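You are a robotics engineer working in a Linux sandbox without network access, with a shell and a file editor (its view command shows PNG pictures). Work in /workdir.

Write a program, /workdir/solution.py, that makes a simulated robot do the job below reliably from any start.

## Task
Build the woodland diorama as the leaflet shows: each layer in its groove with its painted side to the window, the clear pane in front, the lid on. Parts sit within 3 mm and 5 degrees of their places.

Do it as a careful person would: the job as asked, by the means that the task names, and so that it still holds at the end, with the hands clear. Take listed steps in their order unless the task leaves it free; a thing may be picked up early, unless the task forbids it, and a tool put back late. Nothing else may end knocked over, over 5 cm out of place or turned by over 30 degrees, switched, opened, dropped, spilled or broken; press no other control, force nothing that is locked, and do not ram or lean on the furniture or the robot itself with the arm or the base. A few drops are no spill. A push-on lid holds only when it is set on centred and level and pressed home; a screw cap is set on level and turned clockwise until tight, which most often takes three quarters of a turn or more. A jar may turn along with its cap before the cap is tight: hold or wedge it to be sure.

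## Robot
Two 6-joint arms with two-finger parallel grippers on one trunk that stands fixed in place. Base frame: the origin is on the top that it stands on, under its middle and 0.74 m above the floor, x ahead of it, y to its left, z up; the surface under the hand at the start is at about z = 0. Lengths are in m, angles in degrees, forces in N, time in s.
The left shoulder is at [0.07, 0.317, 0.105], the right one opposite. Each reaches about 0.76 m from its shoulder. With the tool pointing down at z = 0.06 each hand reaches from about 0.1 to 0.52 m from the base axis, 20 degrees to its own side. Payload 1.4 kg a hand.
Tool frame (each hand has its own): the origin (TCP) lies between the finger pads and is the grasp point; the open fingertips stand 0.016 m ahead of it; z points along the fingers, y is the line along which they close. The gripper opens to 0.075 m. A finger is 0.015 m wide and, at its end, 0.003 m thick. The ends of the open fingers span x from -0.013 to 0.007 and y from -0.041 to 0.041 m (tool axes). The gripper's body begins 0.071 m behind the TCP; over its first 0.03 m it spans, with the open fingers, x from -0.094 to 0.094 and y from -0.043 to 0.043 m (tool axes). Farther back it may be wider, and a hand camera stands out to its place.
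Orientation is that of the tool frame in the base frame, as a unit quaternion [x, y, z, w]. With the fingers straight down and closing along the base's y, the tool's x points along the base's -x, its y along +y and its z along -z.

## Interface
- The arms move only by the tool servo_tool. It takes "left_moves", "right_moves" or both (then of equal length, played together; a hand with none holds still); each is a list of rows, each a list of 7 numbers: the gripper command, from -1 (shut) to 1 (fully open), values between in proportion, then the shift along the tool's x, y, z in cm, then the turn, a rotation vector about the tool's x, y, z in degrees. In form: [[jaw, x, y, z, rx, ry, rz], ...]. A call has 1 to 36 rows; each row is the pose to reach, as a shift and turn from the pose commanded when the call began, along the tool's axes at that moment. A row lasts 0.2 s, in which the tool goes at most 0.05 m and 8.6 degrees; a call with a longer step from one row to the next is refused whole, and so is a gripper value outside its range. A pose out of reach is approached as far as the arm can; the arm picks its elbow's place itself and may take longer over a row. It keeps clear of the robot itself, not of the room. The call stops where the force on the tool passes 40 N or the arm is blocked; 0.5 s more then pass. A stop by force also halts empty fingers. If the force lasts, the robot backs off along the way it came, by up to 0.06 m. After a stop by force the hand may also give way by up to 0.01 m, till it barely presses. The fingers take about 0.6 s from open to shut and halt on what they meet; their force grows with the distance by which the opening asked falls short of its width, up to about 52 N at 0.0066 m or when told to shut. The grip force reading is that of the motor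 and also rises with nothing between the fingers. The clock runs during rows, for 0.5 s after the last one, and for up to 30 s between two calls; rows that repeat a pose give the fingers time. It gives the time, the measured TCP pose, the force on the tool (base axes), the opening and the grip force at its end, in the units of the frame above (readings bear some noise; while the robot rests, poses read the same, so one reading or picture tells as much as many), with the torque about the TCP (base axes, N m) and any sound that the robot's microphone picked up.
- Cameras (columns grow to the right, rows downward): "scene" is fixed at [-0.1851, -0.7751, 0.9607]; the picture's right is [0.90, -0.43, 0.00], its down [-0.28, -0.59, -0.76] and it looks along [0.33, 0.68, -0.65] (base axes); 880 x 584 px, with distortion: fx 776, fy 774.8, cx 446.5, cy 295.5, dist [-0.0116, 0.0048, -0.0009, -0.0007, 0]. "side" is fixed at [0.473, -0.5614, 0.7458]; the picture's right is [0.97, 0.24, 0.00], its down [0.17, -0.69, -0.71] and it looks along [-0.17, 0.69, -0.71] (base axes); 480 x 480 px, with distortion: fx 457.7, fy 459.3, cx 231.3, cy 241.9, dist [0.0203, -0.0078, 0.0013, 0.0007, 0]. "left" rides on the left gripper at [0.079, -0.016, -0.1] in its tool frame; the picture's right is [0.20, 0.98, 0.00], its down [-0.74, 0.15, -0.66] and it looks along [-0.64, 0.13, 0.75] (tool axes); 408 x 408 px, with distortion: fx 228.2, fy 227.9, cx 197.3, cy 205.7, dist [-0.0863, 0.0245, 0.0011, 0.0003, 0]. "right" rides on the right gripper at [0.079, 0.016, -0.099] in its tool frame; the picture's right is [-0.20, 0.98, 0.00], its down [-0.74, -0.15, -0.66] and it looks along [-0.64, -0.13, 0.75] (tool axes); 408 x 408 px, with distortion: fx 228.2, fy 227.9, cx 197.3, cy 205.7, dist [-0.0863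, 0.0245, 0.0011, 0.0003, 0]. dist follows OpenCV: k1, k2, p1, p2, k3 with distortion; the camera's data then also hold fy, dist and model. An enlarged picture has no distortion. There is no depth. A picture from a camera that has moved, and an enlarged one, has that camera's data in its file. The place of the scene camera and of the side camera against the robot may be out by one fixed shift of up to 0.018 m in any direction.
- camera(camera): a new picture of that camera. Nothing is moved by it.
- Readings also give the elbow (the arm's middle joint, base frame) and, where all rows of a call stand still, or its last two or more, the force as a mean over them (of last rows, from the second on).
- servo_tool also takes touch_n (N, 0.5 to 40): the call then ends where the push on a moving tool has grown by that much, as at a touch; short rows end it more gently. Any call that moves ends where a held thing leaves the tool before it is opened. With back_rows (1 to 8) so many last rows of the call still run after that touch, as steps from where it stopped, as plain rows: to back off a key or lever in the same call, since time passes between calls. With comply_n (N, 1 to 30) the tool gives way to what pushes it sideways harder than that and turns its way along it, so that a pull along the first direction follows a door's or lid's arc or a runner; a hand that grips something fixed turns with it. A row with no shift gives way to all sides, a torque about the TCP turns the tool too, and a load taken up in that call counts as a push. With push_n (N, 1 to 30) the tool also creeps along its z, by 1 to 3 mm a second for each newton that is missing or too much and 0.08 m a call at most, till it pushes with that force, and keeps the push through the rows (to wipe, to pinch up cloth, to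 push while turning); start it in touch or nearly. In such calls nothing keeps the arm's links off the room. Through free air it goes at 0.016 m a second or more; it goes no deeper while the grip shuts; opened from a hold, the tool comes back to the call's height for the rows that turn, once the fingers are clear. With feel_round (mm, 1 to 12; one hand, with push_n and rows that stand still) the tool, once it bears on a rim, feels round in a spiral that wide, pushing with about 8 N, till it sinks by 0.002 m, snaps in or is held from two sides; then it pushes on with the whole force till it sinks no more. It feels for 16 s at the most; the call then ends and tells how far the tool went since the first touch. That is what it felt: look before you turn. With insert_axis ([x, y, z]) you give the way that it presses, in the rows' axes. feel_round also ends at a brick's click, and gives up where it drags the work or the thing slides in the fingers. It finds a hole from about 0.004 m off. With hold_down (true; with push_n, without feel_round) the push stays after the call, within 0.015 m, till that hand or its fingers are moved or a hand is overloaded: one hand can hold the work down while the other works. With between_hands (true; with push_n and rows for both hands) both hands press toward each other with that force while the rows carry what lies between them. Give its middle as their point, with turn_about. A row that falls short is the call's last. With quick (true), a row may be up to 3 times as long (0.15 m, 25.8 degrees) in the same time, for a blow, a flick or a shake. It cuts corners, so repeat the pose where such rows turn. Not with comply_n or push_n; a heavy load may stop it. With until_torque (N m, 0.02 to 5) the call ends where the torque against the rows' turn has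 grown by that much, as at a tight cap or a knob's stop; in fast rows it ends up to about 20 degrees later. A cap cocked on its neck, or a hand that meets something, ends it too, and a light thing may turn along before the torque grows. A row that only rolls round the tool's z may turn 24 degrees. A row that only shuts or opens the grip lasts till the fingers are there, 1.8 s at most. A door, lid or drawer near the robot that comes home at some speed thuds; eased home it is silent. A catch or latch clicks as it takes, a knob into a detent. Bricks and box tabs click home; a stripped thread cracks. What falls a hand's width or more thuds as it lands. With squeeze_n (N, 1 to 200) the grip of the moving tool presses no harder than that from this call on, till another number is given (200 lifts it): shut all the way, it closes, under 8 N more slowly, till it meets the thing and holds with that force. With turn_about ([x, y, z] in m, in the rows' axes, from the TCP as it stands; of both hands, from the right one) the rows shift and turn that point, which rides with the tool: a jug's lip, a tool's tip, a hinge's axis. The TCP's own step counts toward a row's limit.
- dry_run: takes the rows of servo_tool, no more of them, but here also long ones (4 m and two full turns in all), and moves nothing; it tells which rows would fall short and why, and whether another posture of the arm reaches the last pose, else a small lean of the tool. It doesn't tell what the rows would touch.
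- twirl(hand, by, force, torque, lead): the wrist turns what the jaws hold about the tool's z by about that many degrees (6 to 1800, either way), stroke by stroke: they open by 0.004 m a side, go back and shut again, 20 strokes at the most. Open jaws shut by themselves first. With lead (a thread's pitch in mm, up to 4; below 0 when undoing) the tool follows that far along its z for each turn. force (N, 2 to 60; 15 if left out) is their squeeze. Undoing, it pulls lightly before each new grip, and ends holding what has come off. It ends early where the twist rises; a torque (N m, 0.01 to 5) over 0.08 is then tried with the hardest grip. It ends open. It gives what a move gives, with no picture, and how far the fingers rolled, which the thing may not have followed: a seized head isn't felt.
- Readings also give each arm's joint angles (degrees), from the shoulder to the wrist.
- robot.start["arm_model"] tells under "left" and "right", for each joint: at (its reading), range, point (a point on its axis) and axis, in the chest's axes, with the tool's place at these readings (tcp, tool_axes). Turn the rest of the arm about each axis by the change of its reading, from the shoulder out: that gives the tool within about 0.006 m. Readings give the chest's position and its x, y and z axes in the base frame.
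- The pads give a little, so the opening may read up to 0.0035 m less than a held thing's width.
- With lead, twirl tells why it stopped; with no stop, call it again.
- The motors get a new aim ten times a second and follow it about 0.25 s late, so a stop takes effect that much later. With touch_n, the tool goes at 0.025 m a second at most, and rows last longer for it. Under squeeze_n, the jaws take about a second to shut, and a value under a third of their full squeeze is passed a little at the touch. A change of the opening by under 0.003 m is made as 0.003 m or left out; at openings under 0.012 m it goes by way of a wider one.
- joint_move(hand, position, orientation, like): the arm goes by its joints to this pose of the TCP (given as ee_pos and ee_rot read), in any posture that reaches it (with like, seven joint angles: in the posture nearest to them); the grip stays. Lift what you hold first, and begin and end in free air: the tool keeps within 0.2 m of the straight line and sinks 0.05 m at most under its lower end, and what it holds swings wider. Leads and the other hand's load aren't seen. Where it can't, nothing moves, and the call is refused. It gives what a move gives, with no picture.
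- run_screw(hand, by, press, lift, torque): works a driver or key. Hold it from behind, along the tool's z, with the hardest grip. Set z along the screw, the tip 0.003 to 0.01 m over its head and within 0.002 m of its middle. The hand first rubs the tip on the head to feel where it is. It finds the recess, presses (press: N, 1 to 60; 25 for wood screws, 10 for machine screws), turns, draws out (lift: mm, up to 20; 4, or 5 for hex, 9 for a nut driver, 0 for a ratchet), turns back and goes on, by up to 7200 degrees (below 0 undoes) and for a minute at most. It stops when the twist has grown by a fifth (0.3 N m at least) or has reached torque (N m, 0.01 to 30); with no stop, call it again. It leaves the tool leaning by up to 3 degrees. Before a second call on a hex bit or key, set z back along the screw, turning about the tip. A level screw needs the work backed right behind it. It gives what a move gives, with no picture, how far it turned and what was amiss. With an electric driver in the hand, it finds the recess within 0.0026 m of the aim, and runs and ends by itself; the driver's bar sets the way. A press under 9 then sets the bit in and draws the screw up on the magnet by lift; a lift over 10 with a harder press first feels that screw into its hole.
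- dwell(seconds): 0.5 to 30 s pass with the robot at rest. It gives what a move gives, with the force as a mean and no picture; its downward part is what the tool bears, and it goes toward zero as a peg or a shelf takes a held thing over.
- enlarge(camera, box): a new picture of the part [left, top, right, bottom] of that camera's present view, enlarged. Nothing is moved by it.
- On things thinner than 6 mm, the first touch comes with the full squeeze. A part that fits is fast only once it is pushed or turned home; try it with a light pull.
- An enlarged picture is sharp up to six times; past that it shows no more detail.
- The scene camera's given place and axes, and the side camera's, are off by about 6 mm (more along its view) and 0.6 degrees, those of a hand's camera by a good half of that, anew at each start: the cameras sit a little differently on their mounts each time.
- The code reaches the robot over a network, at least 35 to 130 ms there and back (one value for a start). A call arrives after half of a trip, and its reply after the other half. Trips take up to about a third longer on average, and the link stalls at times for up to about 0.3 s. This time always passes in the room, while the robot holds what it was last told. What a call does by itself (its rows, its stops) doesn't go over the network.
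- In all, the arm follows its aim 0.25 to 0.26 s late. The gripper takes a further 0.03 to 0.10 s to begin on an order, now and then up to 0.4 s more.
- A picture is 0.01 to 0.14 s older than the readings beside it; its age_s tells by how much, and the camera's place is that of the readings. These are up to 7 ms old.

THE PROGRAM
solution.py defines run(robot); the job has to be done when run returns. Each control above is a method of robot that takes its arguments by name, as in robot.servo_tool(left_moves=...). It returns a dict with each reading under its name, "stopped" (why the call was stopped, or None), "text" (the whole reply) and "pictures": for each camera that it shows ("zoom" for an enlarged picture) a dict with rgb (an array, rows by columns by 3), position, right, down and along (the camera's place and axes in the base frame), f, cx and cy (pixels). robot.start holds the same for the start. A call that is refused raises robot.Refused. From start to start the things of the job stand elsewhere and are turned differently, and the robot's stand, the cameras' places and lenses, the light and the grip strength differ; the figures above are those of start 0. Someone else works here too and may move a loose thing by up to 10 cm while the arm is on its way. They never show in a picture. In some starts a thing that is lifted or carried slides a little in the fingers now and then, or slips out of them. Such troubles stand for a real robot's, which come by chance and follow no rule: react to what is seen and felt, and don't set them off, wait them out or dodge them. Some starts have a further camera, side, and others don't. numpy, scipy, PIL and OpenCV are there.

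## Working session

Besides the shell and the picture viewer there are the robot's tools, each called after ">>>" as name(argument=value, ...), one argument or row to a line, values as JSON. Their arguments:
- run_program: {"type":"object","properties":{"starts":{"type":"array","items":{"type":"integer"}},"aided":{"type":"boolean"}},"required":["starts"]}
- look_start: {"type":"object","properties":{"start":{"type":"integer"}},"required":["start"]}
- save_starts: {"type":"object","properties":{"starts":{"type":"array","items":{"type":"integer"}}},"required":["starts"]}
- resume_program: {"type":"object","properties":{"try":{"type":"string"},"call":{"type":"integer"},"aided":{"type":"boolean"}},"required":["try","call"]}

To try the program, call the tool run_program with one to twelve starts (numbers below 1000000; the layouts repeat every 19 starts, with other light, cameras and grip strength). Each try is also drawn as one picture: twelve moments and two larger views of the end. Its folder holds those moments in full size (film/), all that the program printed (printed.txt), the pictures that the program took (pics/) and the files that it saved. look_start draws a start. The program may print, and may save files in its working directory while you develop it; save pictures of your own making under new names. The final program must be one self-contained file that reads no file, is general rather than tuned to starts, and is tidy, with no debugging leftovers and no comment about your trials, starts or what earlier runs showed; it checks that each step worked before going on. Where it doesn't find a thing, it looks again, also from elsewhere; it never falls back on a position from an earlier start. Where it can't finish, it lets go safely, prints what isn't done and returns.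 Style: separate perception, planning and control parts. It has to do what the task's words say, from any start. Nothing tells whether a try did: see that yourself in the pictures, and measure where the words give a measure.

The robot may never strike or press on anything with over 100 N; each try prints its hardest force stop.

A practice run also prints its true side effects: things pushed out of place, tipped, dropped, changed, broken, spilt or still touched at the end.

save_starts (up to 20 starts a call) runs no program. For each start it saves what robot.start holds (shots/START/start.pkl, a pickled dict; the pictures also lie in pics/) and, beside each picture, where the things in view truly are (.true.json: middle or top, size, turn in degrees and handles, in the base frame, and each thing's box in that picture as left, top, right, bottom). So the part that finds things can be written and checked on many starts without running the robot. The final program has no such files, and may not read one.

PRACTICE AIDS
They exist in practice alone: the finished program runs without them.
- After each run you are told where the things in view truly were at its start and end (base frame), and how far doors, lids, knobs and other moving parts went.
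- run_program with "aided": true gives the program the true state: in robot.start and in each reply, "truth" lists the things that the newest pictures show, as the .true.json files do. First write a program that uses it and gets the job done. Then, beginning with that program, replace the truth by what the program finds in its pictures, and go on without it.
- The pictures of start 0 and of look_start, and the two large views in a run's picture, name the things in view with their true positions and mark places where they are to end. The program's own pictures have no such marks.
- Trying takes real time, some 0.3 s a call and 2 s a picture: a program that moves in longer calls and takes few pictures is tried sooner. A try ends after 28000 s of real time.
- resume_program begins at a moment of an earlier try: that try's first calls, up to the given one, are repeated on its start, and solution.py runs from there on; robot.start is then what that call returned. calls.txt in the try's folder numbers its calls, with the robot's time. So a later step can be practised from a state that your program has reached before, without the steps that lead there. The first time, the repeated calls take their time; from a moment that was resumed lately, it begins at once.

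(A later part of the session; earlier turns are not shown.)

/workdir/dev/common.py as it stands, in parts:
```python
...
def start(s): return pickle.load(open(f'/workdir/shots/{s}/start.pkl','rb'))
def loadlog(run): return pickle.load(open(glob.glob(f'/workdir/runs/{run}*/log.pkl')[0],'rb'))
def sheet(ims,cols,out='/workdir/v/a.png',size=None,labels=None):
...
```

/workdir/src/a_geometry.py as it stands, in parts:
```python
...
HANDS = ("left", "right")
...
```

```bash
cd /workdir && cat src/c_vision.py src/d_models.py dev/common.py dev/exlib.py
```

```text
# ======================================================================
# Perception: cameras, and fitting the edges of a model to pictures
# ======================================================================

class View:
    """A picture and its camera. The camera's axes are right, down and along."""

    def __init__(self, picture):
        self.rgb = np.asarray(picture["rgb"])
        axes = np.c_[picture["right"], picture["down"], picture["along"]]
        self.pose = pose(picture["position"], Rotation.from_matrix(axes).as_matrix())
        self.focal = np.array([picture["f"], picture.get("fy", picture["f"])], float)
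        self.centre = np.array([picture["cx"], picture["cy"]], float)
        self.dist = np.asarray(picture.get("dist", np.zeros(5)), float)
        self.size = np.array(self.rgb.shape[1::-1])
        self.smooth = cv2.GaussianBlur(self.rgb.astype(np.float32), (0, 0), 0.6)

    def pixels(self, points):
        """Where points, given in the camera's frame, show in the picture."""
        flat = points[..., :2] / np.maximum(points[..., 2:], 1e-3)
        if self.dist.any():
            k1, k2, p1, p2 = self.dist[:4]
            x, y = flat[..., 0], flat[..., 1]
            r2 = np.minimum(x * x + y * y, 3.0)
            flat = flat * (1 + k1 * r2 + k2 * r2 * r2)[..., None] + np.stack(
                [2 * p1 * x * y + p2 * (r2 + 2 * x * x), p1 * (r2 + 2 * y * y) + 2 * p2 * x * y], -1)
        return flat * self.focal + self.centre

    def project(self, points):
        return self.pixels(apply(inverse(self.pose), points))

    def holds(self, pixels, border=2):
        return ((pixels >= border) & (pixels <= self.size - 1 - border)).all(-1)


def sample(image, pixels):
    """The image's values at pixel positions of any array shape."""
    flat = pixels.reshape(-1, 2).astype(np.float32)
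    padded = np.concatenate([flat, np.zeros((1024 - len(flat) % 1024, 2), np.float32)])
    values = cv2.remap(image, padded.reshape(-1, 1024, 2), None, cv2.INTER_LINEAR,
                       borderMode=cv2.BORDER_REPLICATE)
    return values.reshape((-1,) + image.shape[2:])[:len(flat)].reshape(pixels.shape[:-1] + image.shape[2:])


class Solid:
    """A convex body of one material, given by its corners."""

    def __init__(self, corners, material):
        self.corners, self.material = np.asarray(corners, float), material
        self.planes = np.unique(ConvexHull(self.corners).equations.round(8) + 0.0, axis=0)

    def moved(self, matrix):
        return Solid(apply(matrix, self.corners), self.material)

    def edges(self):
        on_plane = np.abs(self.corners @ self.planes[:, :3].T + self.planes[:, 3]) < 1e-6
        shared = on_plane.astype(int) @ on_plane.T
        return [(self.corners[i], self.corners[j]) for i, j in zip(*np.nonzero(np.triu(shared, 1) >= 2))]

    def entry(self, eye, rays):
        """The multiple of each ray at which it enters the body; infinite if it misses."""
        slope = rays @ self.planes[:, :3].T
        slope[np.abs(slope) < 1e-12] = 1e-12
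        cut = -(self.planes[:, :3] @ eye + self.planes[:, 3]) / slope
        near = np.where(slope < 0, cut, 0).max(1)
        far = np.where(slope > 0, cut, np.inf).min(1)
        return np.where(near < far, near, np.inf)


def corners(xs, ys, zs):
    return [(x, y, z) for x in xs for y in ys for z in zs]


def both(value):
    return -value, value


def prism(outline, axis, ends, material):
    """A convex outline drawn out along one of the axes."""
    return Solid([np.insert(np.array(point, float), axis, end) for point in outline for end in ends], material)


# Materials. Bodies that are HIDING cover edges but offer none.
(BACKGROUND, HIDING, DARK_WOOD, PALE_WOOD, FLOOR, BOARD, COPPER, GLASS, BRASS, PAPER, INK,
 BLUE, PURPLE, TEAL, GREEN, YELLOW, RED, BLACK) = range(18)


def first_hit(solids, eye, rays):
    """How far along each ray the first of the bodies lies, and its material."""
    entries = np.array([solid.entry(eye, rays) for solid in solids])
    depth = entries.min(0)
    materials = np.array([solid.material for solid in solids])[entries.argmin(0)]
    return depth, np.where(np.isfinite(depth), materials, BACKGROUND)


class Model:
    """A thing made of convex bodies, with marks spread along their edges."""

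    def __init__(self, solids, spacing=0.008, keep=None):
        self.solids = solids
        points, tangents = [], []
        for solid in solids:
            for a, b in solid.edges() if solid.material != HIDING else ():
                count = int(np.ceil(np.linalg.norm(b - a) / spacing))
                points += [a + (b - a) * (k + 0.5) / count for k in range(count)]
                tangents += [unit(b - a)] * count
        self.points, self.tangents = np.array(points), np.array(tangents)
        if keep is not None:
            kept = keep(self.points, self.tangents)
            self.points, self.tangents = self.points[kept], self.tangents[kept]


class Marks:
    """Those marks of a model that a view should show as a border between two materials."""

    def __init__(self, model, view, in_camera, covers=()):
        """in_camera is the model's expected pose; covers are bodies in the model's frame."""
        local = apply(in_camera, model.points)
        pixels = view.pixels(local)
        index = np.nonzero(view.holds(pixels, 4) & (local[:, 2] > 0.02))[0]
        eye = inverse(in_camera)[:3, 3]
        rays = model.points[index] - eye
        step = np.linalg.norm(rays, axis=1, keepdims=True) / view.focal[0]
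        aside = unit(np.cross(rays, model.tangents[index]) + 1e-12) * step
        solids = list(model.solids) + list(covers)
        depth, material = first_hit(solids, eye, np.concatenate([rays, rays - 1.2 * aside, rays + 1.2 * aside]))
        depth, (_, before, after) = depth[:len(index)], material.reshape(3, -1)
        seen = (depth > 0.998) & (before != after) & (before != HIDING) & (after != HIDING)
        self.view, self.index = view, index[seen]
        self.before, self.after = before[seen], after[seen]
        self.points, self.pixels = model.points[self.index], pixels[self.index]
        ahead = view.pixels(apply(in_camera, self.points + 1e-4 * model.tangents[self.index]))
        self.along = unit(ahead - self.pixels + 1e-12)
        self.normal = np.c_[-self.along[:, 1], self.along[:, 0]]
        lightness = np.array([3, 0, 1, 3, 4, 3, 0, 0])
        known = (lightness[self.before] > 0) & (lightness[self.after] > 0)
        self.sign = np.sign(lightness[self.after] - lightness[self.before]) * known

    def search(self, reach, choices=5):
        """Collect the likeliest edges within so many pixels to either side of each mark."""
        offsets = np.arange(-int(reach) - 3, int(reach) + 4)
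        line = self.pixels[:, None] + offsets[:, None] * self.normal[:, None]
        colours = np.mean([sample(self.view.smooth, line + k * self.along[:, None]) for k in (-2, -1, 0, 1, 2)], 0)
        slope = np.gradient(colours, axis=1)
        steep = np.sqrt((slope ** 2).mean(2))
        left, middle, right = steep[:, 1:-3], steep[:, 2:-2], steep[:, 3:-1]
        before, after = colours[:, :-4], colours[:, 4:]
        contrast = np.sqrt(((after - before) ** 2).mean(2)) / ((after + before).mean(2) / 2 + 25)
        worth = contrast ** 2 / (contrast ** 2 + 0.12 ** 2) * (middle > left) * (middle >= right)
        worth *= self.view.holds(line[:, 2:-2]) * self.plausible(before, after)
        fine = offsets[2:-2] + 0.5 * (right - left) / np.maximum(2 * middle - left - right, 1e-6)
        best = np.argsort(-worth, axis=1)[:, :choices]
        self.worth = np.take_along_axis(worth, best, 1)
        self.offsets = np.where(self.worth > 0, np.take_along_axis(fine, best, 1), 0)
        return self

    def plausible(self, before, after):
        return (after - before).mean(2) * self.sign[:, None] >= 0

    def displacement(self, in_camera):
        return ((self.view.pixels(apply(in_camera, self.points)) - self.pixels) * self.normal).sum(1)

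    def match(self, displacement, blur):
        """For each mark, the way to the edge that it belongs to, and how sure that is."""
        miss = self.offsets - displacement[:, None]
        odds = self.worth * np.exp(-0.5 * (miss / blur) ** 2)
        total = odds.sum(1)
        return (odds * miss).sum(1) / (total + 1e-9), total / (total + 0.15)


# ======================================================================
# The kit. A thing's x runs along the layers, y from the window to the
# back, z up from its underside.
# ======================================================================

GROOVE_PITCH, GROOVE_HALF, RIB_FACE, WALL_INSIDE, WALL_OUTSIDE = 0.02, 0.0026, 0.0598, 0.0659, 0.0738
CASE_FLOOR, CASE_RIM, POST_TOP = 0.02, 0.103, 0.123


def case_solids():
    inner, outer, low = 0.08, 0.0858, 0.01
    solids = [Solid(corners(both(0.08), both(0.092), (0, 0.0192)), DARK_WOOD),
              Solid(corners(both(RIB_FACE), both(inner), (low, CASE_FLOOR)), FLOOR),
              Solid(corners(both(WALL_INSIDE), (inner, outer), (low, CASE_RIM)), DARK_WOOD),
              Solid(corners(both(WALL_INSIDE), (-inner, -outer), (low, 0.03)), DARK_WOOD),
              Solid(corners(both(WALL_INSIDE), (-inner, -outer), (0.095, CASE_RIM)), DARK_WOOD)]
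    for side in both(1):
        wall = (side * WALL_INSIDE, side * WALL_OUTSIDE)
        solids.append(Solid(corners(wall, both(outer), (low, CASE_RIM)), DARK_WOOD))
        solids.append(Solid(corners((side * 0.0558, wall[0]), (-inner, -outer), (low, CASE_RIM)), DARK_WOOD))
        half = GROOVE_PITCH / 2 - GROOVE_HALF
        for middle in np.arange(-4, 5) * GROOVE_PITCH:
            outline = np.array([(middle + way * width, z) for way in both(1) for width, z in
                                ((half, 0.019), (half, CASE_RIM - 0.0047), (0.0051, CASE_RIM))])
            outline[:, 0] = outline[:, 0].clip(-inner, inner)
            solids.append(prism(outline[ConvexHull(outline).vertices], 0, (side * RIB_FACE, wall[0]), PALE_WOOD))
        for end in both(1):
            solids.append(Solid(corners(wall, (end * 0.0778, end * outer), (CASE_RIM, 0.1155))
                                + corners((side * 0.0662, side * 0.071), (end * 0.078, end * 0.0828), (POST_TOP,)),
                                DARK_WOOD))
    return solids


def above_shadows(points, _):
    return points[:, 2] > 0.002


CASE = Model(case_solids(), keep=above_shadows)

LAYER_HALF, LAYER_HEIGHT, LAYER_FACE = 0.065, 0.1, 0.002
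TOP_BAR, SIDE_BAR, PANE_BAND, CORNER_CUT = 0.026, 0.011, 0.012, 0.003
BOARD_TOP, HOLDER_TOP = 0.008, 0.028
SLOTS = {"rack": (np.arange(6) - 2.5) * 0.045, "board": np.array([-0.122, -0.08])}
LID_HEIGHT, KNOB_HEIGHT, KNOB_RADIUS = 0.029, 0.045, 0.013


def layer_solids(paint):
    """The frame of a layer; its scenery differs from layer to layer and only hides things."""
    inner, faces = LAYER_HALF - SIDE_BAR, both(LAYER_FACE)
    bar = LAYER_HEIGHT - (PANE_BAND if paint == COPPER else TOP_BAR)
    lower = GLASS if paint == COPPER else paint
    foot = [(side * x, z) for side in both(1)
            for x, z in ((LAYER_HALF - CORNER_CUT, 0), (LAYER_HALF, CORNER_CUT), (LAYER_HALF, 0.008))]
    return [Solid(corners(both(LAYER_HALF), faces, (bar, LAYER_HEIGHT)), paint),
            Solid(corners((inner, LAYER_HALF), faces, (0.008, bar)), lower),
            Solid(corners((-inner, -LAYER_HALF), faces, (0.008, bar)), lower),
            prism(foot, 1, faces, lower),
            Solid(corners(both(inner), faces, (0.008, bar)), GLASS if paint == COPPER else HIDING)]


def stand_solids(slots):
    return [Solid(corners(both(0.1), both(0.14), (BOARD_TOP - 0.0002, BOARD_TOP)), BOARD)] + [
        Solid(corners(both(0.035), (y + side * GROOVE_HALF, y + side * 0.0086), (BOARD_TOP, HOLDER_TOP)), PALE_WOOD)
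        for y in slots for side in both(1)]


def circle(radius, count=12):
    angles = np.arange(count) * 2 * np.pi / count
    return radius * np.c_[np.cos(angles), np.sin(angles)]


def lid_solids():
    solids = [Solid(corners(both(0.061), both(0.009), (0.024, LID_HEIGHT)), DARK_WOOD),
              prism(circle(KNOB_RADIUS), 2, (0.04, 0.052), BRASS),
              prism(circle(0.007), 2, (LID_HEIGHT, 0.04), BRASS)]
    for side in both(1):
        solids += [Solid(corners((side * 0.0605, side * 0.079), both(0.091), (0.024, LID_HEIGHT)), DARK_WOOD),
                   Solid(corners(both(0.079), (side * 0.076, side * 0.091), (0.024, LID_HEIGHT)), DARK_WOOD),
                   Solid(corners((side * 0.075, side * 0.079), both(0.091), (0, 0.024)), DARK_WOOD),
                   Solid(corners(both(0.079), (side * 0.087, side * 0.091), (0, 0.024)), DARK_WOOD)]
    return solids
import sys,glob,json,pickle,os
def load_src(g,upto=None):
    for f in sorted(glob.glob('/workdir/src/*.py')):
        exec(compile(open(f).read(),f,'exec'),g)
        if upto and os.path.basename(f).startswith(upto): break
load_src(globals())
np.set_printoptions(precision=4,suppress=True,linewidth=170)
def truth(s):
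    T={}
    for f in glob.glob(f'/workdir/shots/{s%19}/pics/*.true.json'):
        for t in json.load(open(f))['things']: T[t['name']]=t
    return T
def tpose(t): return on_table(t['centre'][0],t['centre'][1],t['yaw'])
def start(s): return pickle.load(open(f'/workdir/shots/{s}/start.pkl','rb'))
def loadlog(run): return pickle.load(open(glob.glob(f'/workdir/runs/{run}*/log.pkl')[0],'rb'))
def sheet(ims,cols,out='/workdir/v/a.png',size=None,labels=None):
    ims=[np.ascontiguousarray(i) for i in ims]
    if size: ims=[cv2.resize(i,(int(i.shape[1]*size/i.shape[0]),size),interpolation=cv2.INTER_AREA if i.shape[0]>size else cv2.INTER_CUBIC) for i in ims]
    h=max(i.shape[0] for i in ims); w=max(i.shape[1] for i in ims); rows=-(-len(ims)//cols)
    S=np.zeros((rows*h,cols*w,3),np.uint8)
    for k,i in enumerate(ims):
        i=i.copy(); cv2.putText(i,str(labels[k] if labels else k),(4,16),0,0.55,(255,0,255),2)
        S[k//cols*h:k//cols*h+i.shape[0],k%cols*w:k%cols*w+i.shape[1]]=i
    cv2.imwrite(out,S[:,:,::-1])
def overlay(view,items,k=2):
    im=cv2.resize((255*(view.rgb/255.)**.8).astype(np.uint8),None,fx=k,fy=k,interpolation=cv2.INTER_CUBIC)
    for px,al,w in items:
        for p,a,c in zip(px,al,w):
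            p=(p+.5)*k-.5
            if np.abs(p).max()>1e4: continue
            cv2.line(im,tuple(((p-2*a)*16).astype(int).tolist()),tuple(((p+2*a)*16).astype(int).tolist()),(0,255,0) if c>.5 else (255,0,0),1,cv2.LINE_AA,4)
    return im

import pickle
class Ex:
    def __init__(s,robot):
        s.r=robot; s.last=robot.start; s.log=[]
        s.cmd={h:s.read(h) for h in HANDS}; s.jaw={h:1 for h in HANDS}
        s.mount={h:inverse(s.read(h))@s.campose(robot.start['pictures'][h]) for h in HANDS}
        s.T={t['name']:t for t in robot.start.get('truth',[])}
    def tp(s,n):
        t=[t for a,t in s.T.items() if a.startswith(n)][0]; return on_table(t['centre'][0],t['centre'][1],t['yaw'])
    def campose(s,p): return pose(p['position'],np.c_[p['right'],p['down'],p['along']])
    def read(s,h): return pose(s.last[h+'_ee_pos'],Rotation.from_quat(s.last[h+'_ee_rot']).as_matrix())
    def q(s,h): return joints_from_reading(h,s.last[h+'_joint angles'])
    def rec(s,kind,z,**k): s.log.append(dict(kind=kind,z=z,cmd=dict(s.cmd),read={h:s.read(h) for h in HANDS},q={h:s.q(h) for h in HANDS},**k))
    def rows(s,h,Ts,**kw):
        for i in range(0,len(Ts),36):
            rows=[]
            for T in Ts[i:i+36]:
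                t=pose_to_twist(inverse(s.cmd[h])@T); rows.append([s.jaw[h],*map(float,t[:3]*100),*map(float,np.degrees(t[3:]))])
            s.last=s.r.servo_tool(**{h+'_moves':rows},**kw); s.cmd[h]=T
            s.rec('move',s.last,hand=h)
            if s.last['stopped']: print('STOP',s.last['stopped']); break
    def jm(s,h,T):
        s.last=s.r.joint_move(hand=h,position=T[:3,3].tolist(),orientation=Rotation.from_matrix(T[:3,:3]).as_quat().tolist()); s.cmd[h]=T; s.rec('jm',s.last,hand=h)
    def goq(s,h,q1,step=4):
        q0=solve_joints(h,s.cmd[h]); q1=np.array(q1,float)
        n=1
        while True:
            Ts=[tool_pose(h,q0+(q1-q0)*k/n) for k in range(n+1)]
            g=np.array([gap(a,b) for a,b in zip(Ts,Ts[1:])]).max(0)
            if g[0]<0.04 and g[1]<8: break
            n+=1
        s.rows(h,Ts[1:]+[Ts[-1]])
    def go(s,h,T): s.goq(h,solve_joints(h,T))
    def line(s,h,T,step=0.01,**kw):
        d,a=gap(s.cmd[h],T); n=int(max(d/step,a/4))+1
        s.rows(h,[blend(s.cmd[h],T,k/n) for k in range(1,n+1)],**kw)
    def grip(s,h,j,**kw):
        s.jaw[h]=j; s.rows(h,[s.cmd[h]],**kw)
    def viewq(s,h,eye,target,zmin=0.16):
        best=(-1e9,None)
        d=unit(np.array(target)-eye); x=unit(np.cross(d,[0.3,1,0.1])); B=pose(eye,np.c_[x,np.cross(d,x),d])
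        for r in range(0,360,5):
            T=B@turn('z',r)@turn('x',-20)@inverse(s.mount[h]); q=solve_joints(h,T)
            low=apply(T,[[0,.04,.016],[0,-.04,.016],[-.094,.043,-.07],[-.094,-.043,-.07],[.094,0,-.09]])[:,2].min()
            m=min(joint_margin(q),(low-zmin)*1000)
            if m>best[0]: best=(m,q)
        return best
    def zoom(s,cam,box,tag=''):
        z=s.r.enlarge(camera=cam,box=[int(b) for b in box]); s.rec('pic',z,cam=cam,tag=tag,pic=z['pictures']['zoom']); return z['pictures']['zoom']
    def pic(s,cam,tag=''):
        z=s.r.camera(camera=cam); s.rec('pic',z,cam=cam,tag=tag,pic=z['pictures'][cam]); return z['pictures'][cam]
    def zoom_at(s,cam,X,r,tag=''):
        p=s.r.start['pictures'][cam]; C=s.read(cam)@s.mount[cam] if cam in HANDS else s.campose(p)
        d=apply(inverse(C),X); c=d[:2]/d[2]; c=c*(1+p['dist'][0]*(c@c)+p['dist'][1]*(c@c)**2)*p['f']+[p['cx'],p['cy']]; k=p['f']/d[2]*r
        h,w=p['rgb'].shape[:2]; k=min(k,h/2); c=np.clip(c,k,[w-k,h-k])
        return s.zoom(cam,[c[0]-k,c[1]-k,c[0]+k,c[1]+k],tag)
    def save(s): pickle.dump(s.log,open('log.pkl','wb'))
def run(robot):
    e=Ex(robot)
    try: main(e)
    finally: e.save(); print('.\n'*5)
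```

```bash
cd /workdir && cat dev/cal0.py dev/cal1.py dev/reach2.py dev/col0.py dev/mkex.sh; cat truths.txt | head -60
```

```text
from common import *
import time
def coarse(M,v,T,R=70):
    m=Marks(M,v,T); g=cv2.GaussianBlur(np.log(v.smooth.mean(2)+15),(0,0),2); G=np.dstack(np.gradient(g)[::-1]); G/=np.linalg.norm(G,axis=2,keepdims=True)+.02
    sh=np.mgrid[-R:R+1:3,-R:R+1:3].reshape(2,-1).T; best=(-1,)
    for a in (-4,-2,0,2,4):
        c=apply(T,[0,0,.07]); T2=twist_to_pose(np.r_[0,0,0,unit(c)*np.radians(a)])@T
        px=v.pixels(apply(T2,m.points))
        sc=((sample(G,px[None]+sh[:,None])*m.normal).sum(2)*m.sign).mean(1); b=sh[sc.argmax()]
        if sc.max()>best[0]: best=(sc.max(),shift(*(b/v.focal*c[2]),0)@T2)
    return best[1]
def fit(M,v,T):
    for reach in (15,10,6,4):
        m=Marks(M,v,T).search(reach)
        for blur in np.geomspace(reach/2.5,1,8):
            d=m.displacement(T); r,w=m.match(d,blur); J=np.array([(m.displacement(T@twist_to_pose(e*1e-5))-d)/1e-5 for e in np.eye(6)]).T
            T=T@twist_to_pose(np.linalg.solve(J.T@(J*w[:,None]),J.T@(w*r)))
    return T,w.mean()
if __name__=='__main__':
  for run in sys.argv[1:]:
    s=int(run.split('start')[1]); out=[]; C=tpose(truth(s)['diorama case']); t0=time.time()
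    for l in loadlog(run):
        if l.get('tag')!='cal': continue
        v=View(l['pic']); T,sc=fit(CASE,v,coarse(CASE,v,inverse(v.pose)@C)); h=l['cam']
        out.append((h,l['q'][h],v.pose,T,sc,solve_joints(h,l['cmd'][h])))
    print(run,time.time()-t0,np.round([o[4] for o in out],2))
    pickle.dump((s,out),open(f'cal_{run}.pkl','wb'))
from common import *
np.set_printoptions(precision=2)
def torques(h,q):
    F=arm_frames(h,q); ms=[(apply(F[0],[0,0,.13]),1.2,1),(apply(F[1],[.12,0,.055]),.9,2),(apply(F[2],[.06,0,.05]),.45,3),(apply(F[3],[.04,0,0]),.4,4),(apply(F[4],[-.04,0,-.09]),.7,5)]
    ax=[None,F[0][:3,1],F[1][:3,1],F[2][:3,1],F[3][:3,2],F[3][:3,0]]; pt=[None,F[0],F[1],F[2],F[3],F[3]]
    return np.array([0]+[sum(np.cross(c-pt[j][:3,3],[0,0,-9.8*m])@ax[j] for c,m,k in ms if k>=j) for j in range(1,6)])
for run in sys.argv[1:]:
  s,out=pickle.load(open(f'cal_{run}.pkl','rb')); C=tpose(truth(s)['diorama case'])
  for h in HANDS:
    O=[o for o in out if o[0]==h and o[4]>.58]
    if not O: continue
    Ms=np.array([pose_to_twist(inverse(tool_pose(h,o[1]))@o[2]) for o in O]); M=twist_to_pose(Ms.mean(0)); print(run,h,len(O),Ms.mean(0)*1000,Ms.std(0)*1000)
    Q=[solve_joints(h,o[2]@inverse(M)) for o in O]; Tq=[torques(h,q) for q in Q]
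    for use in ([1,0,0,0,0],[1,1,0,0,0],[1,1,1,0,0],[1,1,0,1,0],[1,1,0,0,1],[1,1,1,1,1]):
        def res(x,raw=False):
            r=[]; Cc=C@twist_to_pose(x[:6]*[.001,.001,.001,.0175,.0175,.0175]); Mm=M@twist_to_pose(x[6:12]*[.001,.001,.001,.0175,.0175,.0175]); p=x[12:].reshape(-1,6)*np.array(use)[:,None]
            for o,q,t in zip(O,Q,Tq):
                qq=q+p[0]+p[1]*t+p[2]*np.tanh(t/.05)+p[3]*np.sign(o[5]-q)+p[4]*(q-[0,0,90,0,0,0])/100
                e=pose_to_twist(inverse(tool_pose(h,qq))@Cc@inverse(o[3])@inverse(Mm)); r.append(e*[1000,1000,1000,57.3,57.3,57.3])
            if raw: return np.array(r)
            return np.r_[(np.array(r)/[.5,.5,.5,.15,.15,.15]).ravel(),x[:6]/[.5,.5,.5,.02,.02,.4],x[6:12]/[3,3,3,.4,.4,.4],x[12:]/3]
        S=least_squares(res,np.zeros(42),loss='soft_l1'); print(use,res(S.x,1).std(0))
        if use==[1,1,1,0,0]: print(S.x.reshape(-1,6)[:5]); print(np.c_[res(S.x,1),[o[4] for o in O],np.array(Tq)[:,1:]])
from common import *
order=['blue','purple','teal','green','yellow','red','black','clear']
def ikv(hand,T):
    w=T[:,:3,:3]@WRIST_IN_TOOL+T[:,:3,3]-ARM_FOOT[hand]; sw=np.arctan2(w[:,1],w[:,0]); c,s=np.cos(sw),np.sin(sw)
    loc=lambda v:(c*v[:,0]+s*v[:,1],-s*v[:,0]+c*v[:,1],v[:,2])
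    a,b,u=loc(T[:,:3,2]); p=np.arctan2(-u,a); y=np.arcsin(np.clip(b,-1,1))
    ya,yb,yu=loc(T[:,:3,1]); x1=np.cos(p)*ya-np.sin(p)*yu; z1=np.sin(p)*ya+np.cos(p)*yu; y2=-np.sin(y)*x1+np.cos(y)*yb; r=np.arctan2(z1,y2)
    out=np.hypot(w[:,0],w[:,1])-.02-.074*np.cos(p); h=w[:,2]+.074*np.sin(p); sp=np.hypot(out,h); f=np.hypot(.245,.06); ok=sp<.5; sp=np.minimum(sp,.51)
    sh=np.arctan2(out,h)-np.arccos((.264**2+sp**2-f*f)/(2*.264*sp)); el=np.pi+np.arctan2(.06,.245)-np.arccos((.264**2+f*f-sp**2)/(2*.264*f))
    q=np.degrees(np.c_[sw,sh,el,p-sh-el+np.pi/2,y,r]); m=np.minimum(q-JOINT_LOW,JOINT_HIGH-q).min(1)
    return q,np.where(ok,m,-99)
def grasp(flip,tilt,u=0): return shift(u,0,0.088)@turn('z',180*flip)@turn('y',180-tilt)@shift(z=-0.008)
opts=[(f,t,u) for f in (0,1) for t in range(-60,61,5) for u in (-.04,-.02,0,.02,.04)]
G=np.array([grasp(*o) for o in opts])
def need(h,F,mar=3):
    out=np.full(len(G),99.)
    for l in range(30,-1,-1):
        out[ikv(h,F@turn('x',l)@G)[1]>mar]=l
    return out
if __name__=='__main__':
  for s in range(19):
    T=truth(s); C=tpose(T['diorama case'])
    if s==4: continue
    o=f'{s:2d}'
    for k,n in enumerate(order):
        L=tpose([t for a,t in T.items() if a.startswith(n)][0]); best=[]
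        for h in HANDS:
            a=need(h,L@shift(z=.02)); b=need(h,C@shift(0,.07-.02*k,.1)); c=np.maximum(a,b)+.1*(a+b)+np.array([abs(t)*.01+abs(u)*5 for f,t,u in opts]); i=c.argmin()
            best.append((c[i],f'{h[0]}{opts[i][0]} {opts[i][1]:3d} {opts[i][2]*100:2.0f}:{a[i]:2.0f},{b[i]:2.0f}'))
        o+=' | '+min(best)[1]
    print(o)
from cal0 import *
PA=dict(blue=BLUE,purple=PURPLE,teal=TEAL,green=GREEN,yellow=YELLOW,red=RED,black=BLACK,clear=COPPER)
def world(s):
    T=truth(s); S=[a.moved(tpose(T['diorama case'])) for a in CASE.solids]
    S+=[a.moved(tpose(T['layer rack'])) for a in stand_solids(SLOTS['rack'])]+[a.moved(tpose(T['lid board'])) for a in stand_solids(SLOTS['board'])]+[a.moved(tpose(T['skylight lid'])@shift(z=.008)) for a in lid_solids()]
    for n,t in T.items():
        if n.split()[0] in PA: S+=[a.moved(tpose(t)@shift(z=.008)) for a in layer_solids(PA[n.split()[0]])]
    return S
if __name__=='__main__':
  out=[]
  for s in range(38):
    if s%19==4: continue
    v=View(start(s)['pictures']['scene']); C=tpose(truth(s)['diorama case']); T0=inverse(v.pose)@C
    m=Marks(CASE,v,T0); g=cv2.GaussianBlur(np.log(v.smooth.mean(2)+15),(0,0),1); G=np.dstack(np.gradient(g)[::-1]); G/=np.linalg.norm(G,axis=2,keepdims=True)+.03
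    sh=np.mgrid[-30:31,-30:31].reshape(2,-1).T; sc=((sample(G,m.pixels[None]+sh[:,None])*m.normal).sum(2)*m.sign).mean(1)
    v.centre+=sh[sc.argmax()]
    if sc.max()<.2: continue
    u=np.mgrid[0:880:2,0:584:2].reshape(2,-1).T; un=cv2.undistortPoints(u[:,None].astype(float),np.array([[v.focal[0],0,v.centre[0]],[0,v.focal[1],v.centre[1]],[0,0,1]]),v.dist)[:,0]
    rays=np.c_[un,np.ones(len(u))]@v.pose[:3,:3].T; eye=v.pose[:3,3]; X=eye-rays*(eye[2]/rays[:,2:]); ok=(X[:,0]>.05)&(X[:,0]<.6)&(abs(X[:,1])<.7); u,rays,X=u[ok],rays[ok],X[ok]
    d,mat=first_hit(world(s),eye,rays); col=v.smooth[u[:,1],u[:,0]]
    tb=(mat==0)&(X[:,0]<.42)&(abs(X[:,1])<.4); out.append((s,np.median(col[tb],0),col[(mat>0)|tb],mat[(mat>0)|tb]))
  pickle.dump(out,open('col.pkl','wb')); print(len(out)); tc=np.array([o[1] for o in out]); print(tc.mean(0),np.log(tc/tc[:,1:2]).mean(0),np.log(tc/tc[:,1:2]).std(0),tc[:,1].min(),tc[:,1].max())
  import matplotlib; matplotlib.use('Agg'); import matplotlib.pyplot as plt
  f,ax=plt.subplots(1,2,figsize=(16,8))
  col=np.concatenate([o[2]*tc.mean(0)/o[1] for o in out]); mat=np.concatenate([o[3] for o in out])
  for m in np.unique(mat):
    if m==1: continue
    c=col[mat==m]; c=c[np.random.choice(len(c),1500)]; L=np.log(c+10); a=L[:,0]-L[:,1]; b=L[:,2]-L[:,1]; l=L.max(1)
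    ax[0].scatter(a,b,c=(c/255).clip(0,1),s=3); ax[1].scatter(a-b,l,c=(c/255).clip(0,1),s=3); print(m,np.median(c,0).round(),np.percentile(np.c_[a,b,l],[20,50,80],axis=0).T.round(2).tolist())
  for a in ax: a.grid()
  plt.tight_layout(); plt.savefig('/workdir/v/a.png',dpi=90)
cd /workdir; cat src/a_*.py src/b_*.py dev/exlib.py $1 > solution.py
== 0
   diorama case ([0.358, 0.141, 0.062], [0.16, 0.184, 0.123], -93.0)
   layer rack ([0.317, 0.4, 0.014], [0.2, 0.28, 0.028], -103.0)
   lid board ([0.335, -0.218, 0.014], [0.2, 0.28, 0.028], -106.0)
   skylight lid ([0.375, -0.229, 0.036], [0.158, 0.182, 0.055], -106.0)
   diorama leaflet ([0.633, 0.05, 0.133], [0.42, 0.193, 0.265], -90.0)
   clear pane ([0.218, -0.185, 0.058], [0.13, 0.004, 0.1], -106.0)
    [('blue', [0.339, 0.395], -103.0), ('purple', [0.207, 0.426], -103.0), ('teal', [0.258, -0.196], -106.0), ('green', [0.427, 0.374], -103.0), ('yellow', [0.295, 0.406], -103.0), ('red', [0.383, 0.385], -103.0), ('black', [0.251, 0.416], -103.0)]
    [('floral paper pad', [0.63, -0.325, 0.006], [0.254, 0.203, 0.011]), ('door lever', [-0.111, 0.772, 0.281], None)]
== 1
   diorama case ([0.3, 0.125, 0.062], [0.16, 0.184, 0.123], -66.0)
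   layer rack ([0.311, 0.418, 0.014], [0.2, 0.28, 0.028], -97.0)
   lid board ([0.349, -0.222, 0.014], [0.2, 0.28, 0.028], -96.0)
   skylight lid ([0.391, -0.226, 0.036], [0.158, 0.182, 0.055], -96.0)
   diorama leaflet ([0.622, 0.05, 0.133], [0.42, 0.193, 0.265], -89.0)
   clear pane ([0.228, -0.209, 0.058], [0.13, 0.004, 0.1], -96.0)
    [('blue', [0.333, 0.415], -97.0), ('purple', [0.199, 0.431], -97.0), ('teal', [0.269, -0.213], -96.0), ('green', [0.423, 0.404], -97.0), ('yellow', [0.289, 0.42], -97.0), ('red', [0.378, 0.409], -97.0), ('black', [0.244, 0.426], -97.0)]
    [('floral paper pad', [0.63, -0.325, 0.006], [0.254, 0.203, 0.011]), ('door lever', [-0.111, 0.772, 0.281], None)]
== 2
   diorama case ([0.261, -0.261, 0.062], [0.16, 0.184, 0.123], -119.0)
   layer rack ([0.243, 0.119, 0.014], [0.2, 0.28, 0.028], -87.0)
   lid board ([0.231, -0.532, 0.014], [0.2, 0.28, 0.028], -92.0)
   skylight lid ([0.273, -0.533, 0.036], [0.158, 0.182, 0.055], -92.0)
   diorama leaflet ([0.519, -0.247, 0.133], [0.42, 0.193, 0.265], -93.0)
   clear pane ([0.109, -0.527, 0.058], [0.13, 0.004, 0.1], -92.0)
    [('blue', [0.265, 0.12], -87.0), ('purple', [0.13, 0.114], -87.0), ('teal', [0.151, -0.528], -92.0), ('green', [0.355, 0.125], -87.0), ('yellow', [0.22, 0.118], -87.0), ('red', [0.31, 0.122], -87.0), ('black', [0.175, 0.116], -87.0)]
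    [('ledger paper pad', [0.53, 0.26, 0.006], [0.254, 0.203, 0.011]), ('floral paper pad', [0.53, -0.625, 0.006], [0.254, 0.203, 0.011])]
== 3
   diorama case ([0.274, 0.119, 0.062], [0.16, 0.184, 0.123], -62.0)
   layer rack ([0.338, 0.368, 0.014], [0.2, 0.28, 0.028], -86.0)
   lid board ([0.337, -0.213, 0.014], [0.2, 0.28, 0.028], -79.0)
   skylight lid ([0.378, -0.205, 0.036], [0.158, 0.182, 0.055], -79.0)
   diorama leaflet None
   clear pane ([0.217, -0.236, 0.058], [0.13, 0.004, 0.1], -79.0)
    [('blue', [0.36, 0.37], -86.0), ('purple', [0.226, 0.361], -86.0), ('teal', [0.258, -0.228], -79.0), ('green', [0.45, 0.376], -86.0), ('yellow', [0.315, 0.367], -86.0), ('red', [0.405, 0.373], -86.0), ('black', [0.27, 0.364], -86.0)]
    [('floral paper pad', [0.63, -0.325, 0.006], [0.254, 0.203, 0.011]), ('door lever', [-0.111, 0.772, 0.281], None)]
== 4
   diorama case ([0.396, -0.097, 0.082], [0.16, 0.184, 0.123], 99.0)
   layer rack ([0.283, 0.109, 0.014], [0.2, 0.28, 0.028], -105.0)
   lid board ([0.306, -0.431, 0.014], [0.2, 0.28, 0.028], -87.0)
   skylight lid ([0.348, -0.429, 0.036], [0.158, 0.182, 0.055], -87.0)
   diorama leaflet None
   clear pane ([0.184, -0.437, 0.058], [0.13, 0.004, 0.1], -87.0)
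    [('blue', [0.304, 0.103], -105.0), ('purple', [0.174, 0.138], -105.0), ('teal', [0.226, -0.435], -87.0), ('green', [0.392, 0.081], -105.0), ('yellow', [0.261, 0.115], -105.0), ('red', [0.348, 0.092], -105.0), ('black', [0.217, 0.126], -105.0)]
    [('ledger paper pad', [0.58, 0.31, 0.006], [0.254, 0.203, 0.011]), ('floral paper pad', [0.58, -0.575, 0.006], [0.254, 0.203, 0.011])]
== 5
   diorama case ([0.275, -0.209, 0.062], [0.16, 0.184, 0.123], -79.0)
   layer rack ([0.272, 0.154, 0.014], [0.2, 0.28, 0.028], -82.0)
   lid board ([0.27, -0.456, 0.014], [0.2, 0.28, 0.028], -98.0)
   skylight lid ([0.311, -0.462, 0.036], [0.158, 0.182, 0.055], -98.0)
   diorama leaflet ([0.577, -0.165, 0.133], [0.42, 0.193, 0.265], -88.0)
   clear pane ([0.149, -0.439, 0.058], [0.13, 0.004, 0.1], -98.0)
    [('blue', [0.294, 0.157], -82.0), ('purple', [0.16, 0.138], -82.0), ('teal', [0.191, -0.445], -98.0), ('green', [0.383, 0.17], -82.0), ('yellow', [0.249, 0.151], -82.0), ('red', [0.338, 0.163], -82.0), ('black', [0.205, 0.145], -82.0)]
    [('ledger paper pad', [0.58, 0.31, 0.006], [0.254, 0.203, 0.011]), ('floral paper pad', [0.58, -0.575, 0.006], [0.254, 0.203, 0.011])]
== 6
   diorama case ([0.365, 0.133, 0.062], [0.16, 0.184, 0.123], -93.0)
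   layer rack ([0.334, 0.417, 0.014], [0.2, 0.28, 0.028], -103.0)
   lid board ([0.329, -0.237, 0.014], [0.2, 0.28, 0.028], -109.0)
   skylight lid ([0.369, -0.25, 0.036], [0.158, 0.182, 0.055], -109.0)
   diorama leaflet None
```

View /workdir/start0/pics/000_scene.png

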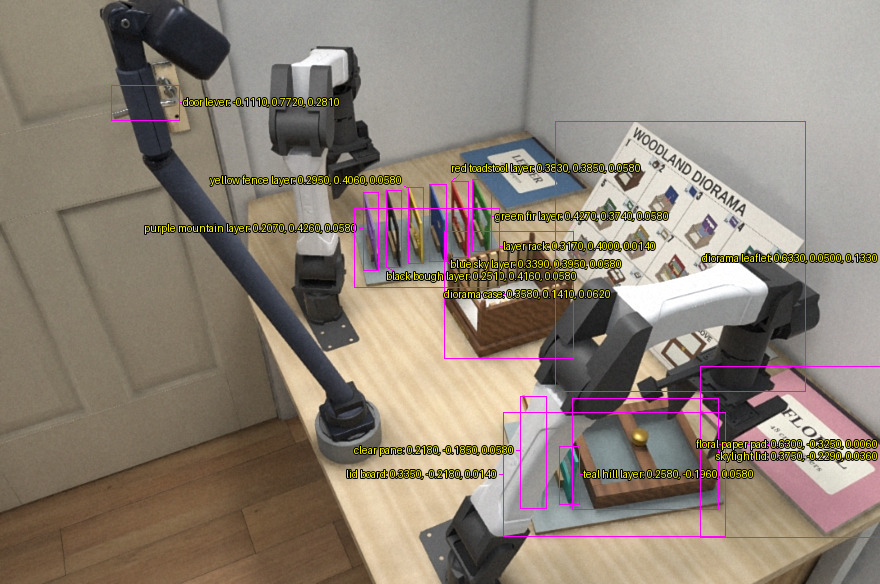

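View /workdir/start0/pics/000_side.png

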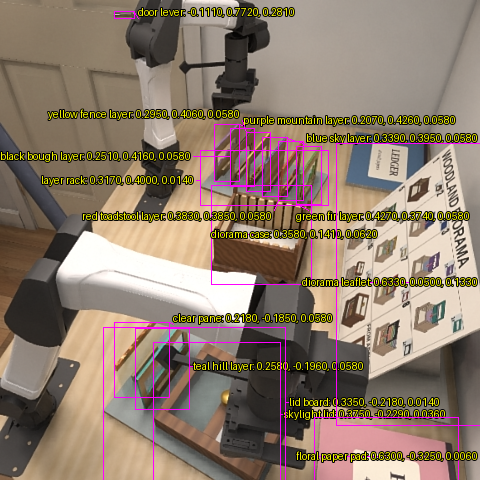

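```bash
cd /workdir/dev && python3 reach2.py; python3 -c "
from common import *
z=start(0); print(z.keys()); print(z['text']); print(z['arm_model']['left'])
"; python3 --version; python3 -c "import numba" ; which gcc cc
```

```text
 0 | l1 -20  2: 0, 2 | l1 -20  2: 0, 1 | l0  35  0: 0, 0 | l1 -15  4: 1, 0 | l1 -15  2: 0, 0 | l1 -15  2: 0, 0 | l1 -15  0: 0, 0 | l0  30  0: 0, 0
 1 | l0  15  4: 0, 0 | l1   0  0: 0,99 | l0  35  0: 0, 0 | l0  10  0: 0, 0 | l0  10  4: 0, 2 | l0  10  0: 0, 0 | l1   0  0: 0,99 | r1  30  0: 0, 0
 2 | r1  20  0: 0, 0 | r1  20  0: 0, 0 | r0 -15 -4: 0, 0 | r1  30  0: 0, 0 | r1  20  0: 0, 0 | r1  25  0: 0, 0 | r1  20  0: 0, 0 | r0   0  0: 0,99
 3 | l0  15  0: 0, 0 | l0  10  0: 0, 0 | r0 -30  0: 0, 0 | l0  10  0: 0, 0 | l0  10  0: 0, 0 | l0  10  0: 0, 0 | l0  10  0: 0, 0 | r1  25  0: 0, 0
 5 | l0  50  0: 0, 0 | l0  50  0: 0, 0 | r0 -20 -4: 0, 2 | l0  45  0: 0, 0 | l0  45  0: 0, 0 | l0  45  0: 0, 0 | l0  45  0: 0, 0 | r0 -10 -4: 0,17
 6 | l1 -20  4: 1, 2 | l1 -20  4: 0, 1 | l0  40  0: 0, 0 | l1 -10  2: 2, 3 | l1 -15  2: 0, 0 | l1 -15  4: 0, 0 | l1 -15  0: 0, 0 | l0  30  0: 0, 0
 7 | l0  60  0: 0, 0 | l0  60  0: 0, 0 | r0 -10 -4: 0, 6 | l0  55  0: 0, 0 | l0  55  0: 0, 0 | l0  50  0: 0, 0 | l0  50  0: 0, 0 | r0  15  4: 0,19
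 8 | l1 -20  4: 1, 7 | l1 -15  0: 0, 7 | l0  50  0: 0, 0 | l1 -15  4: 1, 4 | l1 -20  4: 1, 0 | l1 -15  4: 0, 1 | l1 -15  4: 0, 0 | l0  35  0: 0, 0
 9 | l0  60 -2: 0, 0 | l0  60  0: 0, 0 | r0 -20 -4: 3, 3 | l0  55  0: 0, 0 | l0  55  0: 0, 0 | l0  55  0: 0, 0 | l0  50  0: 0, 0 | r0 -10 -4: 0, 7
10 | l1 -35  4: 0, 3 | r1  60  2: 0, 0 | r1  45  0: 0, 0 | l1 -25  4: 0, 1 | l1 -30  2: 0, 0 | l1 -25  2: 0, 0 | l1 -25  2: 0, 0 | r1  35  0: 0, 0
11 | l0  45  0: 0, 0 | l0  45  0: 0, 0 | r0 -20 -4: 0, 4 | l0  45  0: 0, 0 | l0  45  0: 0, 0 | l0  45  0: 0, 0 | l0  40  0: 0, 0 | r0   0  0: 0,99
12 | l1 -15  4: 0, 0 | l1 -15  2: 0, 0 | r1  30  0: 0, 0 | l0  15  4: 2, 0 | l1 -15  2: 0, 0 | l0  15  2: 0, 0 | l1 -20  2: 0, 0 | r1  25  0: 0, 0
13 | l1 -25  4: 0,10 | r1  60  4: 5, 0 | r1  45  0: 0, 0 | l1 -15  4: 0, 7 | l1 -15  4: 0, 6 | l1 -20  4: 0, 5 | l1 -10  4: 0, 5 | r1  40  0: 0, 0
14 | l0  15  0: 0, 0 | l0  15  0: 0, 0 | l0  40  0: 0, 0 | l0  15  4: 1, 0 | l0  15  0: 0, 0 | l0  10  0: 0, 0 | l0  10  0: 0, 0 | r0 -20  0: 0, 0
15 | l0  15  0: 0, 0 | l1 -20 -2: 0, 0 | l0  35  0: 0, 0 | l0  10  0: 0, 0 | l0  10  0: 0, 0 | l0  10  0: 0, 0 | l0  10  2: 0, 0 | r1  20  0: 0, 0
16 | l1 -40  4: 0, 0 | l1 -35  4: 0, 0 | r1  50  0: 0, 0 | l1 -25  4: 0, 0 | l1 -30  0: 0, 0 | l1 -25  0: 0, 0 | l1 -20  0: 0, 0 | l0  30  0: 0, 0
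17 | r1  25  0: 0, 0 | r1  15  0: 0, 0 | r0 -20  0: 0, 0 | r1  45  0: 0, 0 | r1  20  0: 0, 0 | r1  35  0: 0, 0 | r1  15  0: 0, 0 | r1  10 -4: 0, 0
18 | l0  50  0: 0, 0 | l0  50  0: 0, 0 | r0 -15 -4: 0, 3 | l0  45  0: 0, 0 | l0  45  0: 0, 0 | l0  45  0: 0, 0 | l0  45  0: 0, 0 | r0 -10 -4: 0,17
dict_keys(['stopped', 'text', 'time_s', 'left_ee_pos', 'left_ee_rot', 'left_ft_force', 'left_moment', 'left_width', 'left_grasp_force', 'left_joint angles', 'left_elbow', 'right_ee_pos', 'right_ee_rot', 'right_ft_force', 'right_moment', 'right_width', 'right_grasp_force', 'right_joint angles', 'right_elbow', 'chest position', 'chest axes', 'pictures', 'arm_model'])
time_s: 0.0
left_ee_pos: [0.157, 0.5356, 0.127]
left_ee_rot: [-0.005, 1.0, -0.002, -0.003]
left_ft_force: [-1.0, 0.1, -0.7]
left_moment: [0.0, -0.01, -0.01]
left_width: 0.075
left_grasp_force: 0.1
left_joint angles: [-59.0, 1.0, 0.0, 103.2, 76.2, 90.3, -58.4]
left_elbow: [0.0728, 0.3209, 0.369]
right_ee_pos: [0.3989, -0.2969, 0.1308]
right_ee_rot: [0.003, 1.0, 0.004, 0.003]
right_ft_force: [-0.2, 0.4, 0.6]
right_moment: [0.03, -0.05, -0.02]
right_width: 0.075
right_grasp_force: 0.0
right_joint angles: [0.2, 24.8, 0.0, 72.8, 82.0, 89.5, 0.6]
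right_elbow: [0.191, -0.2991, 0.345]
chest position: [-0.0002, -0.0001, 0.1052]
chest axes: [[1.0, 0.0, 0.0], [0.0, 1.0, 0.0], [0.0, 0.0, 1.0]]
{'at': [-58.97, 0.97, 0.0, 103.22, 76.18, 90.28, -58.37], 'range': [[-148.0, 173.0], [-88.0, 118.0], [0.0, 0.0], [2.0, 175.0], [-88.0, 88.0], [2.0, 178.0], [-118.0, 118.0]], 'point': [[0.06, 0.3, -0.0409], [0.0703, 0.3171, 0.0], [0.0703, 0.3171, 0.0], [0.0726, 0.3209, 0.264], [0.2027, 0.5371, 0.2621], [0.2228, 0.5705, 0.1879], [0.2021, 0.5366, 0.1528]], 'axis': [[0.0, 0.0, -1.0], [-0.8569, 0.5155, 0.0], [0.0, 0.0, 0.0], [-0.8569, 0.5155, 0.0], [-0.8569, 0.5155, 0.0], [0.5155, 0.8569, -0.0064], [0.0076, 0.003, 1.0]], 'slides': [False, False, False, False, False, False, False], 'tcp': [0.1571, 0.5357, 0.0221], 'tool_axes': [[-0.9999, -0.0105, 0.0076], [-0.0105, 0.9999, -0.0029], [-0.0076, -0.003, -1.0]]}
Python 3.13.15Traceback (most recent call last):
  File "<string>", line 1, in <module>
    import numba
ModuleNotFoundError: No module named 'numba'
which: no gcc in (/usr/local/sbin:/usr/local/bin:/usr/sbin:/usr/bin:/sbin:/bin)
which: no cc in (/usr/local/sbin:/usr/local/bin:/usr/sbin:/usr/bin:/sbin:/bin)
```

```bash
cd /workdir/dev && python3 cal1.py 004_start12 004_start5 | grep -v '^ *\[.*\]\]\?$' ; python3 cal1.py 004_start12 004_start5 | grep -A5 '^\[1, 1, 1, 0, 0\]'; python3 -c "
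from common import *
L=[l for r in ('004_start12','004_start5') for l in loadlog(r) if l['kind']=='pic'][::7]
M=[l for r in ('005_start15','003_start3') for l in loadlog(r) if l['kind']=='pic' and l['cam'] in HANDS]
print(len(L),len(M))
sheet([l['pic']['rgb'] for l in L[:6]+M[::max(1,len(M)//6)][:6]],4,size=360)
"
```

```text
004_start12 right 30 [  79.2    16.45  -98.81 -515.44 -631.85 1688.37] [0.87 0.59 0.21 1.08 1.65 1.33]
004_start5 right 12 [  78.96   16.84  -98.43 -514.98 -632.16 1690.68] [1.05 0.48 0.27 1.77 1.12 1.44]
[1, 1, 1, 0, 0] [1.79 1.86 1.08 0.53 0.49 0.25]
[[ 0.    0.06 -0.07 -0.14  0.01  0.48]
 [ 0.46 -3.23  1.56  0.08  0.04  0.04]
 [ 0.    0.55 -1.79  0.79 -1.47 -0.47]
 [-0.    0.03  0.38  0.4  -0.45  0.01]
 [ 0.    0.55 -1.79  0.79  0.16  0.94]]
--
[1, 1, 1, 0, 0] [0.3  0.47 0.43 0.07 0.05 0.11]
[[ 0.03  0.34  0.04 -0.    0.    0.29]
 [-1.51  4.95  0.43  0.03 -0.14 -0.05]
 [-0.23 -0.53 -0.14 -0.77  0.53 -0.31]
 [ 0.    0.16  0.32  0.6  -1.26  0.05]
 [-0.   -0.53 -0.14 -0.77  0.27  1.3 ]]
7 45
```

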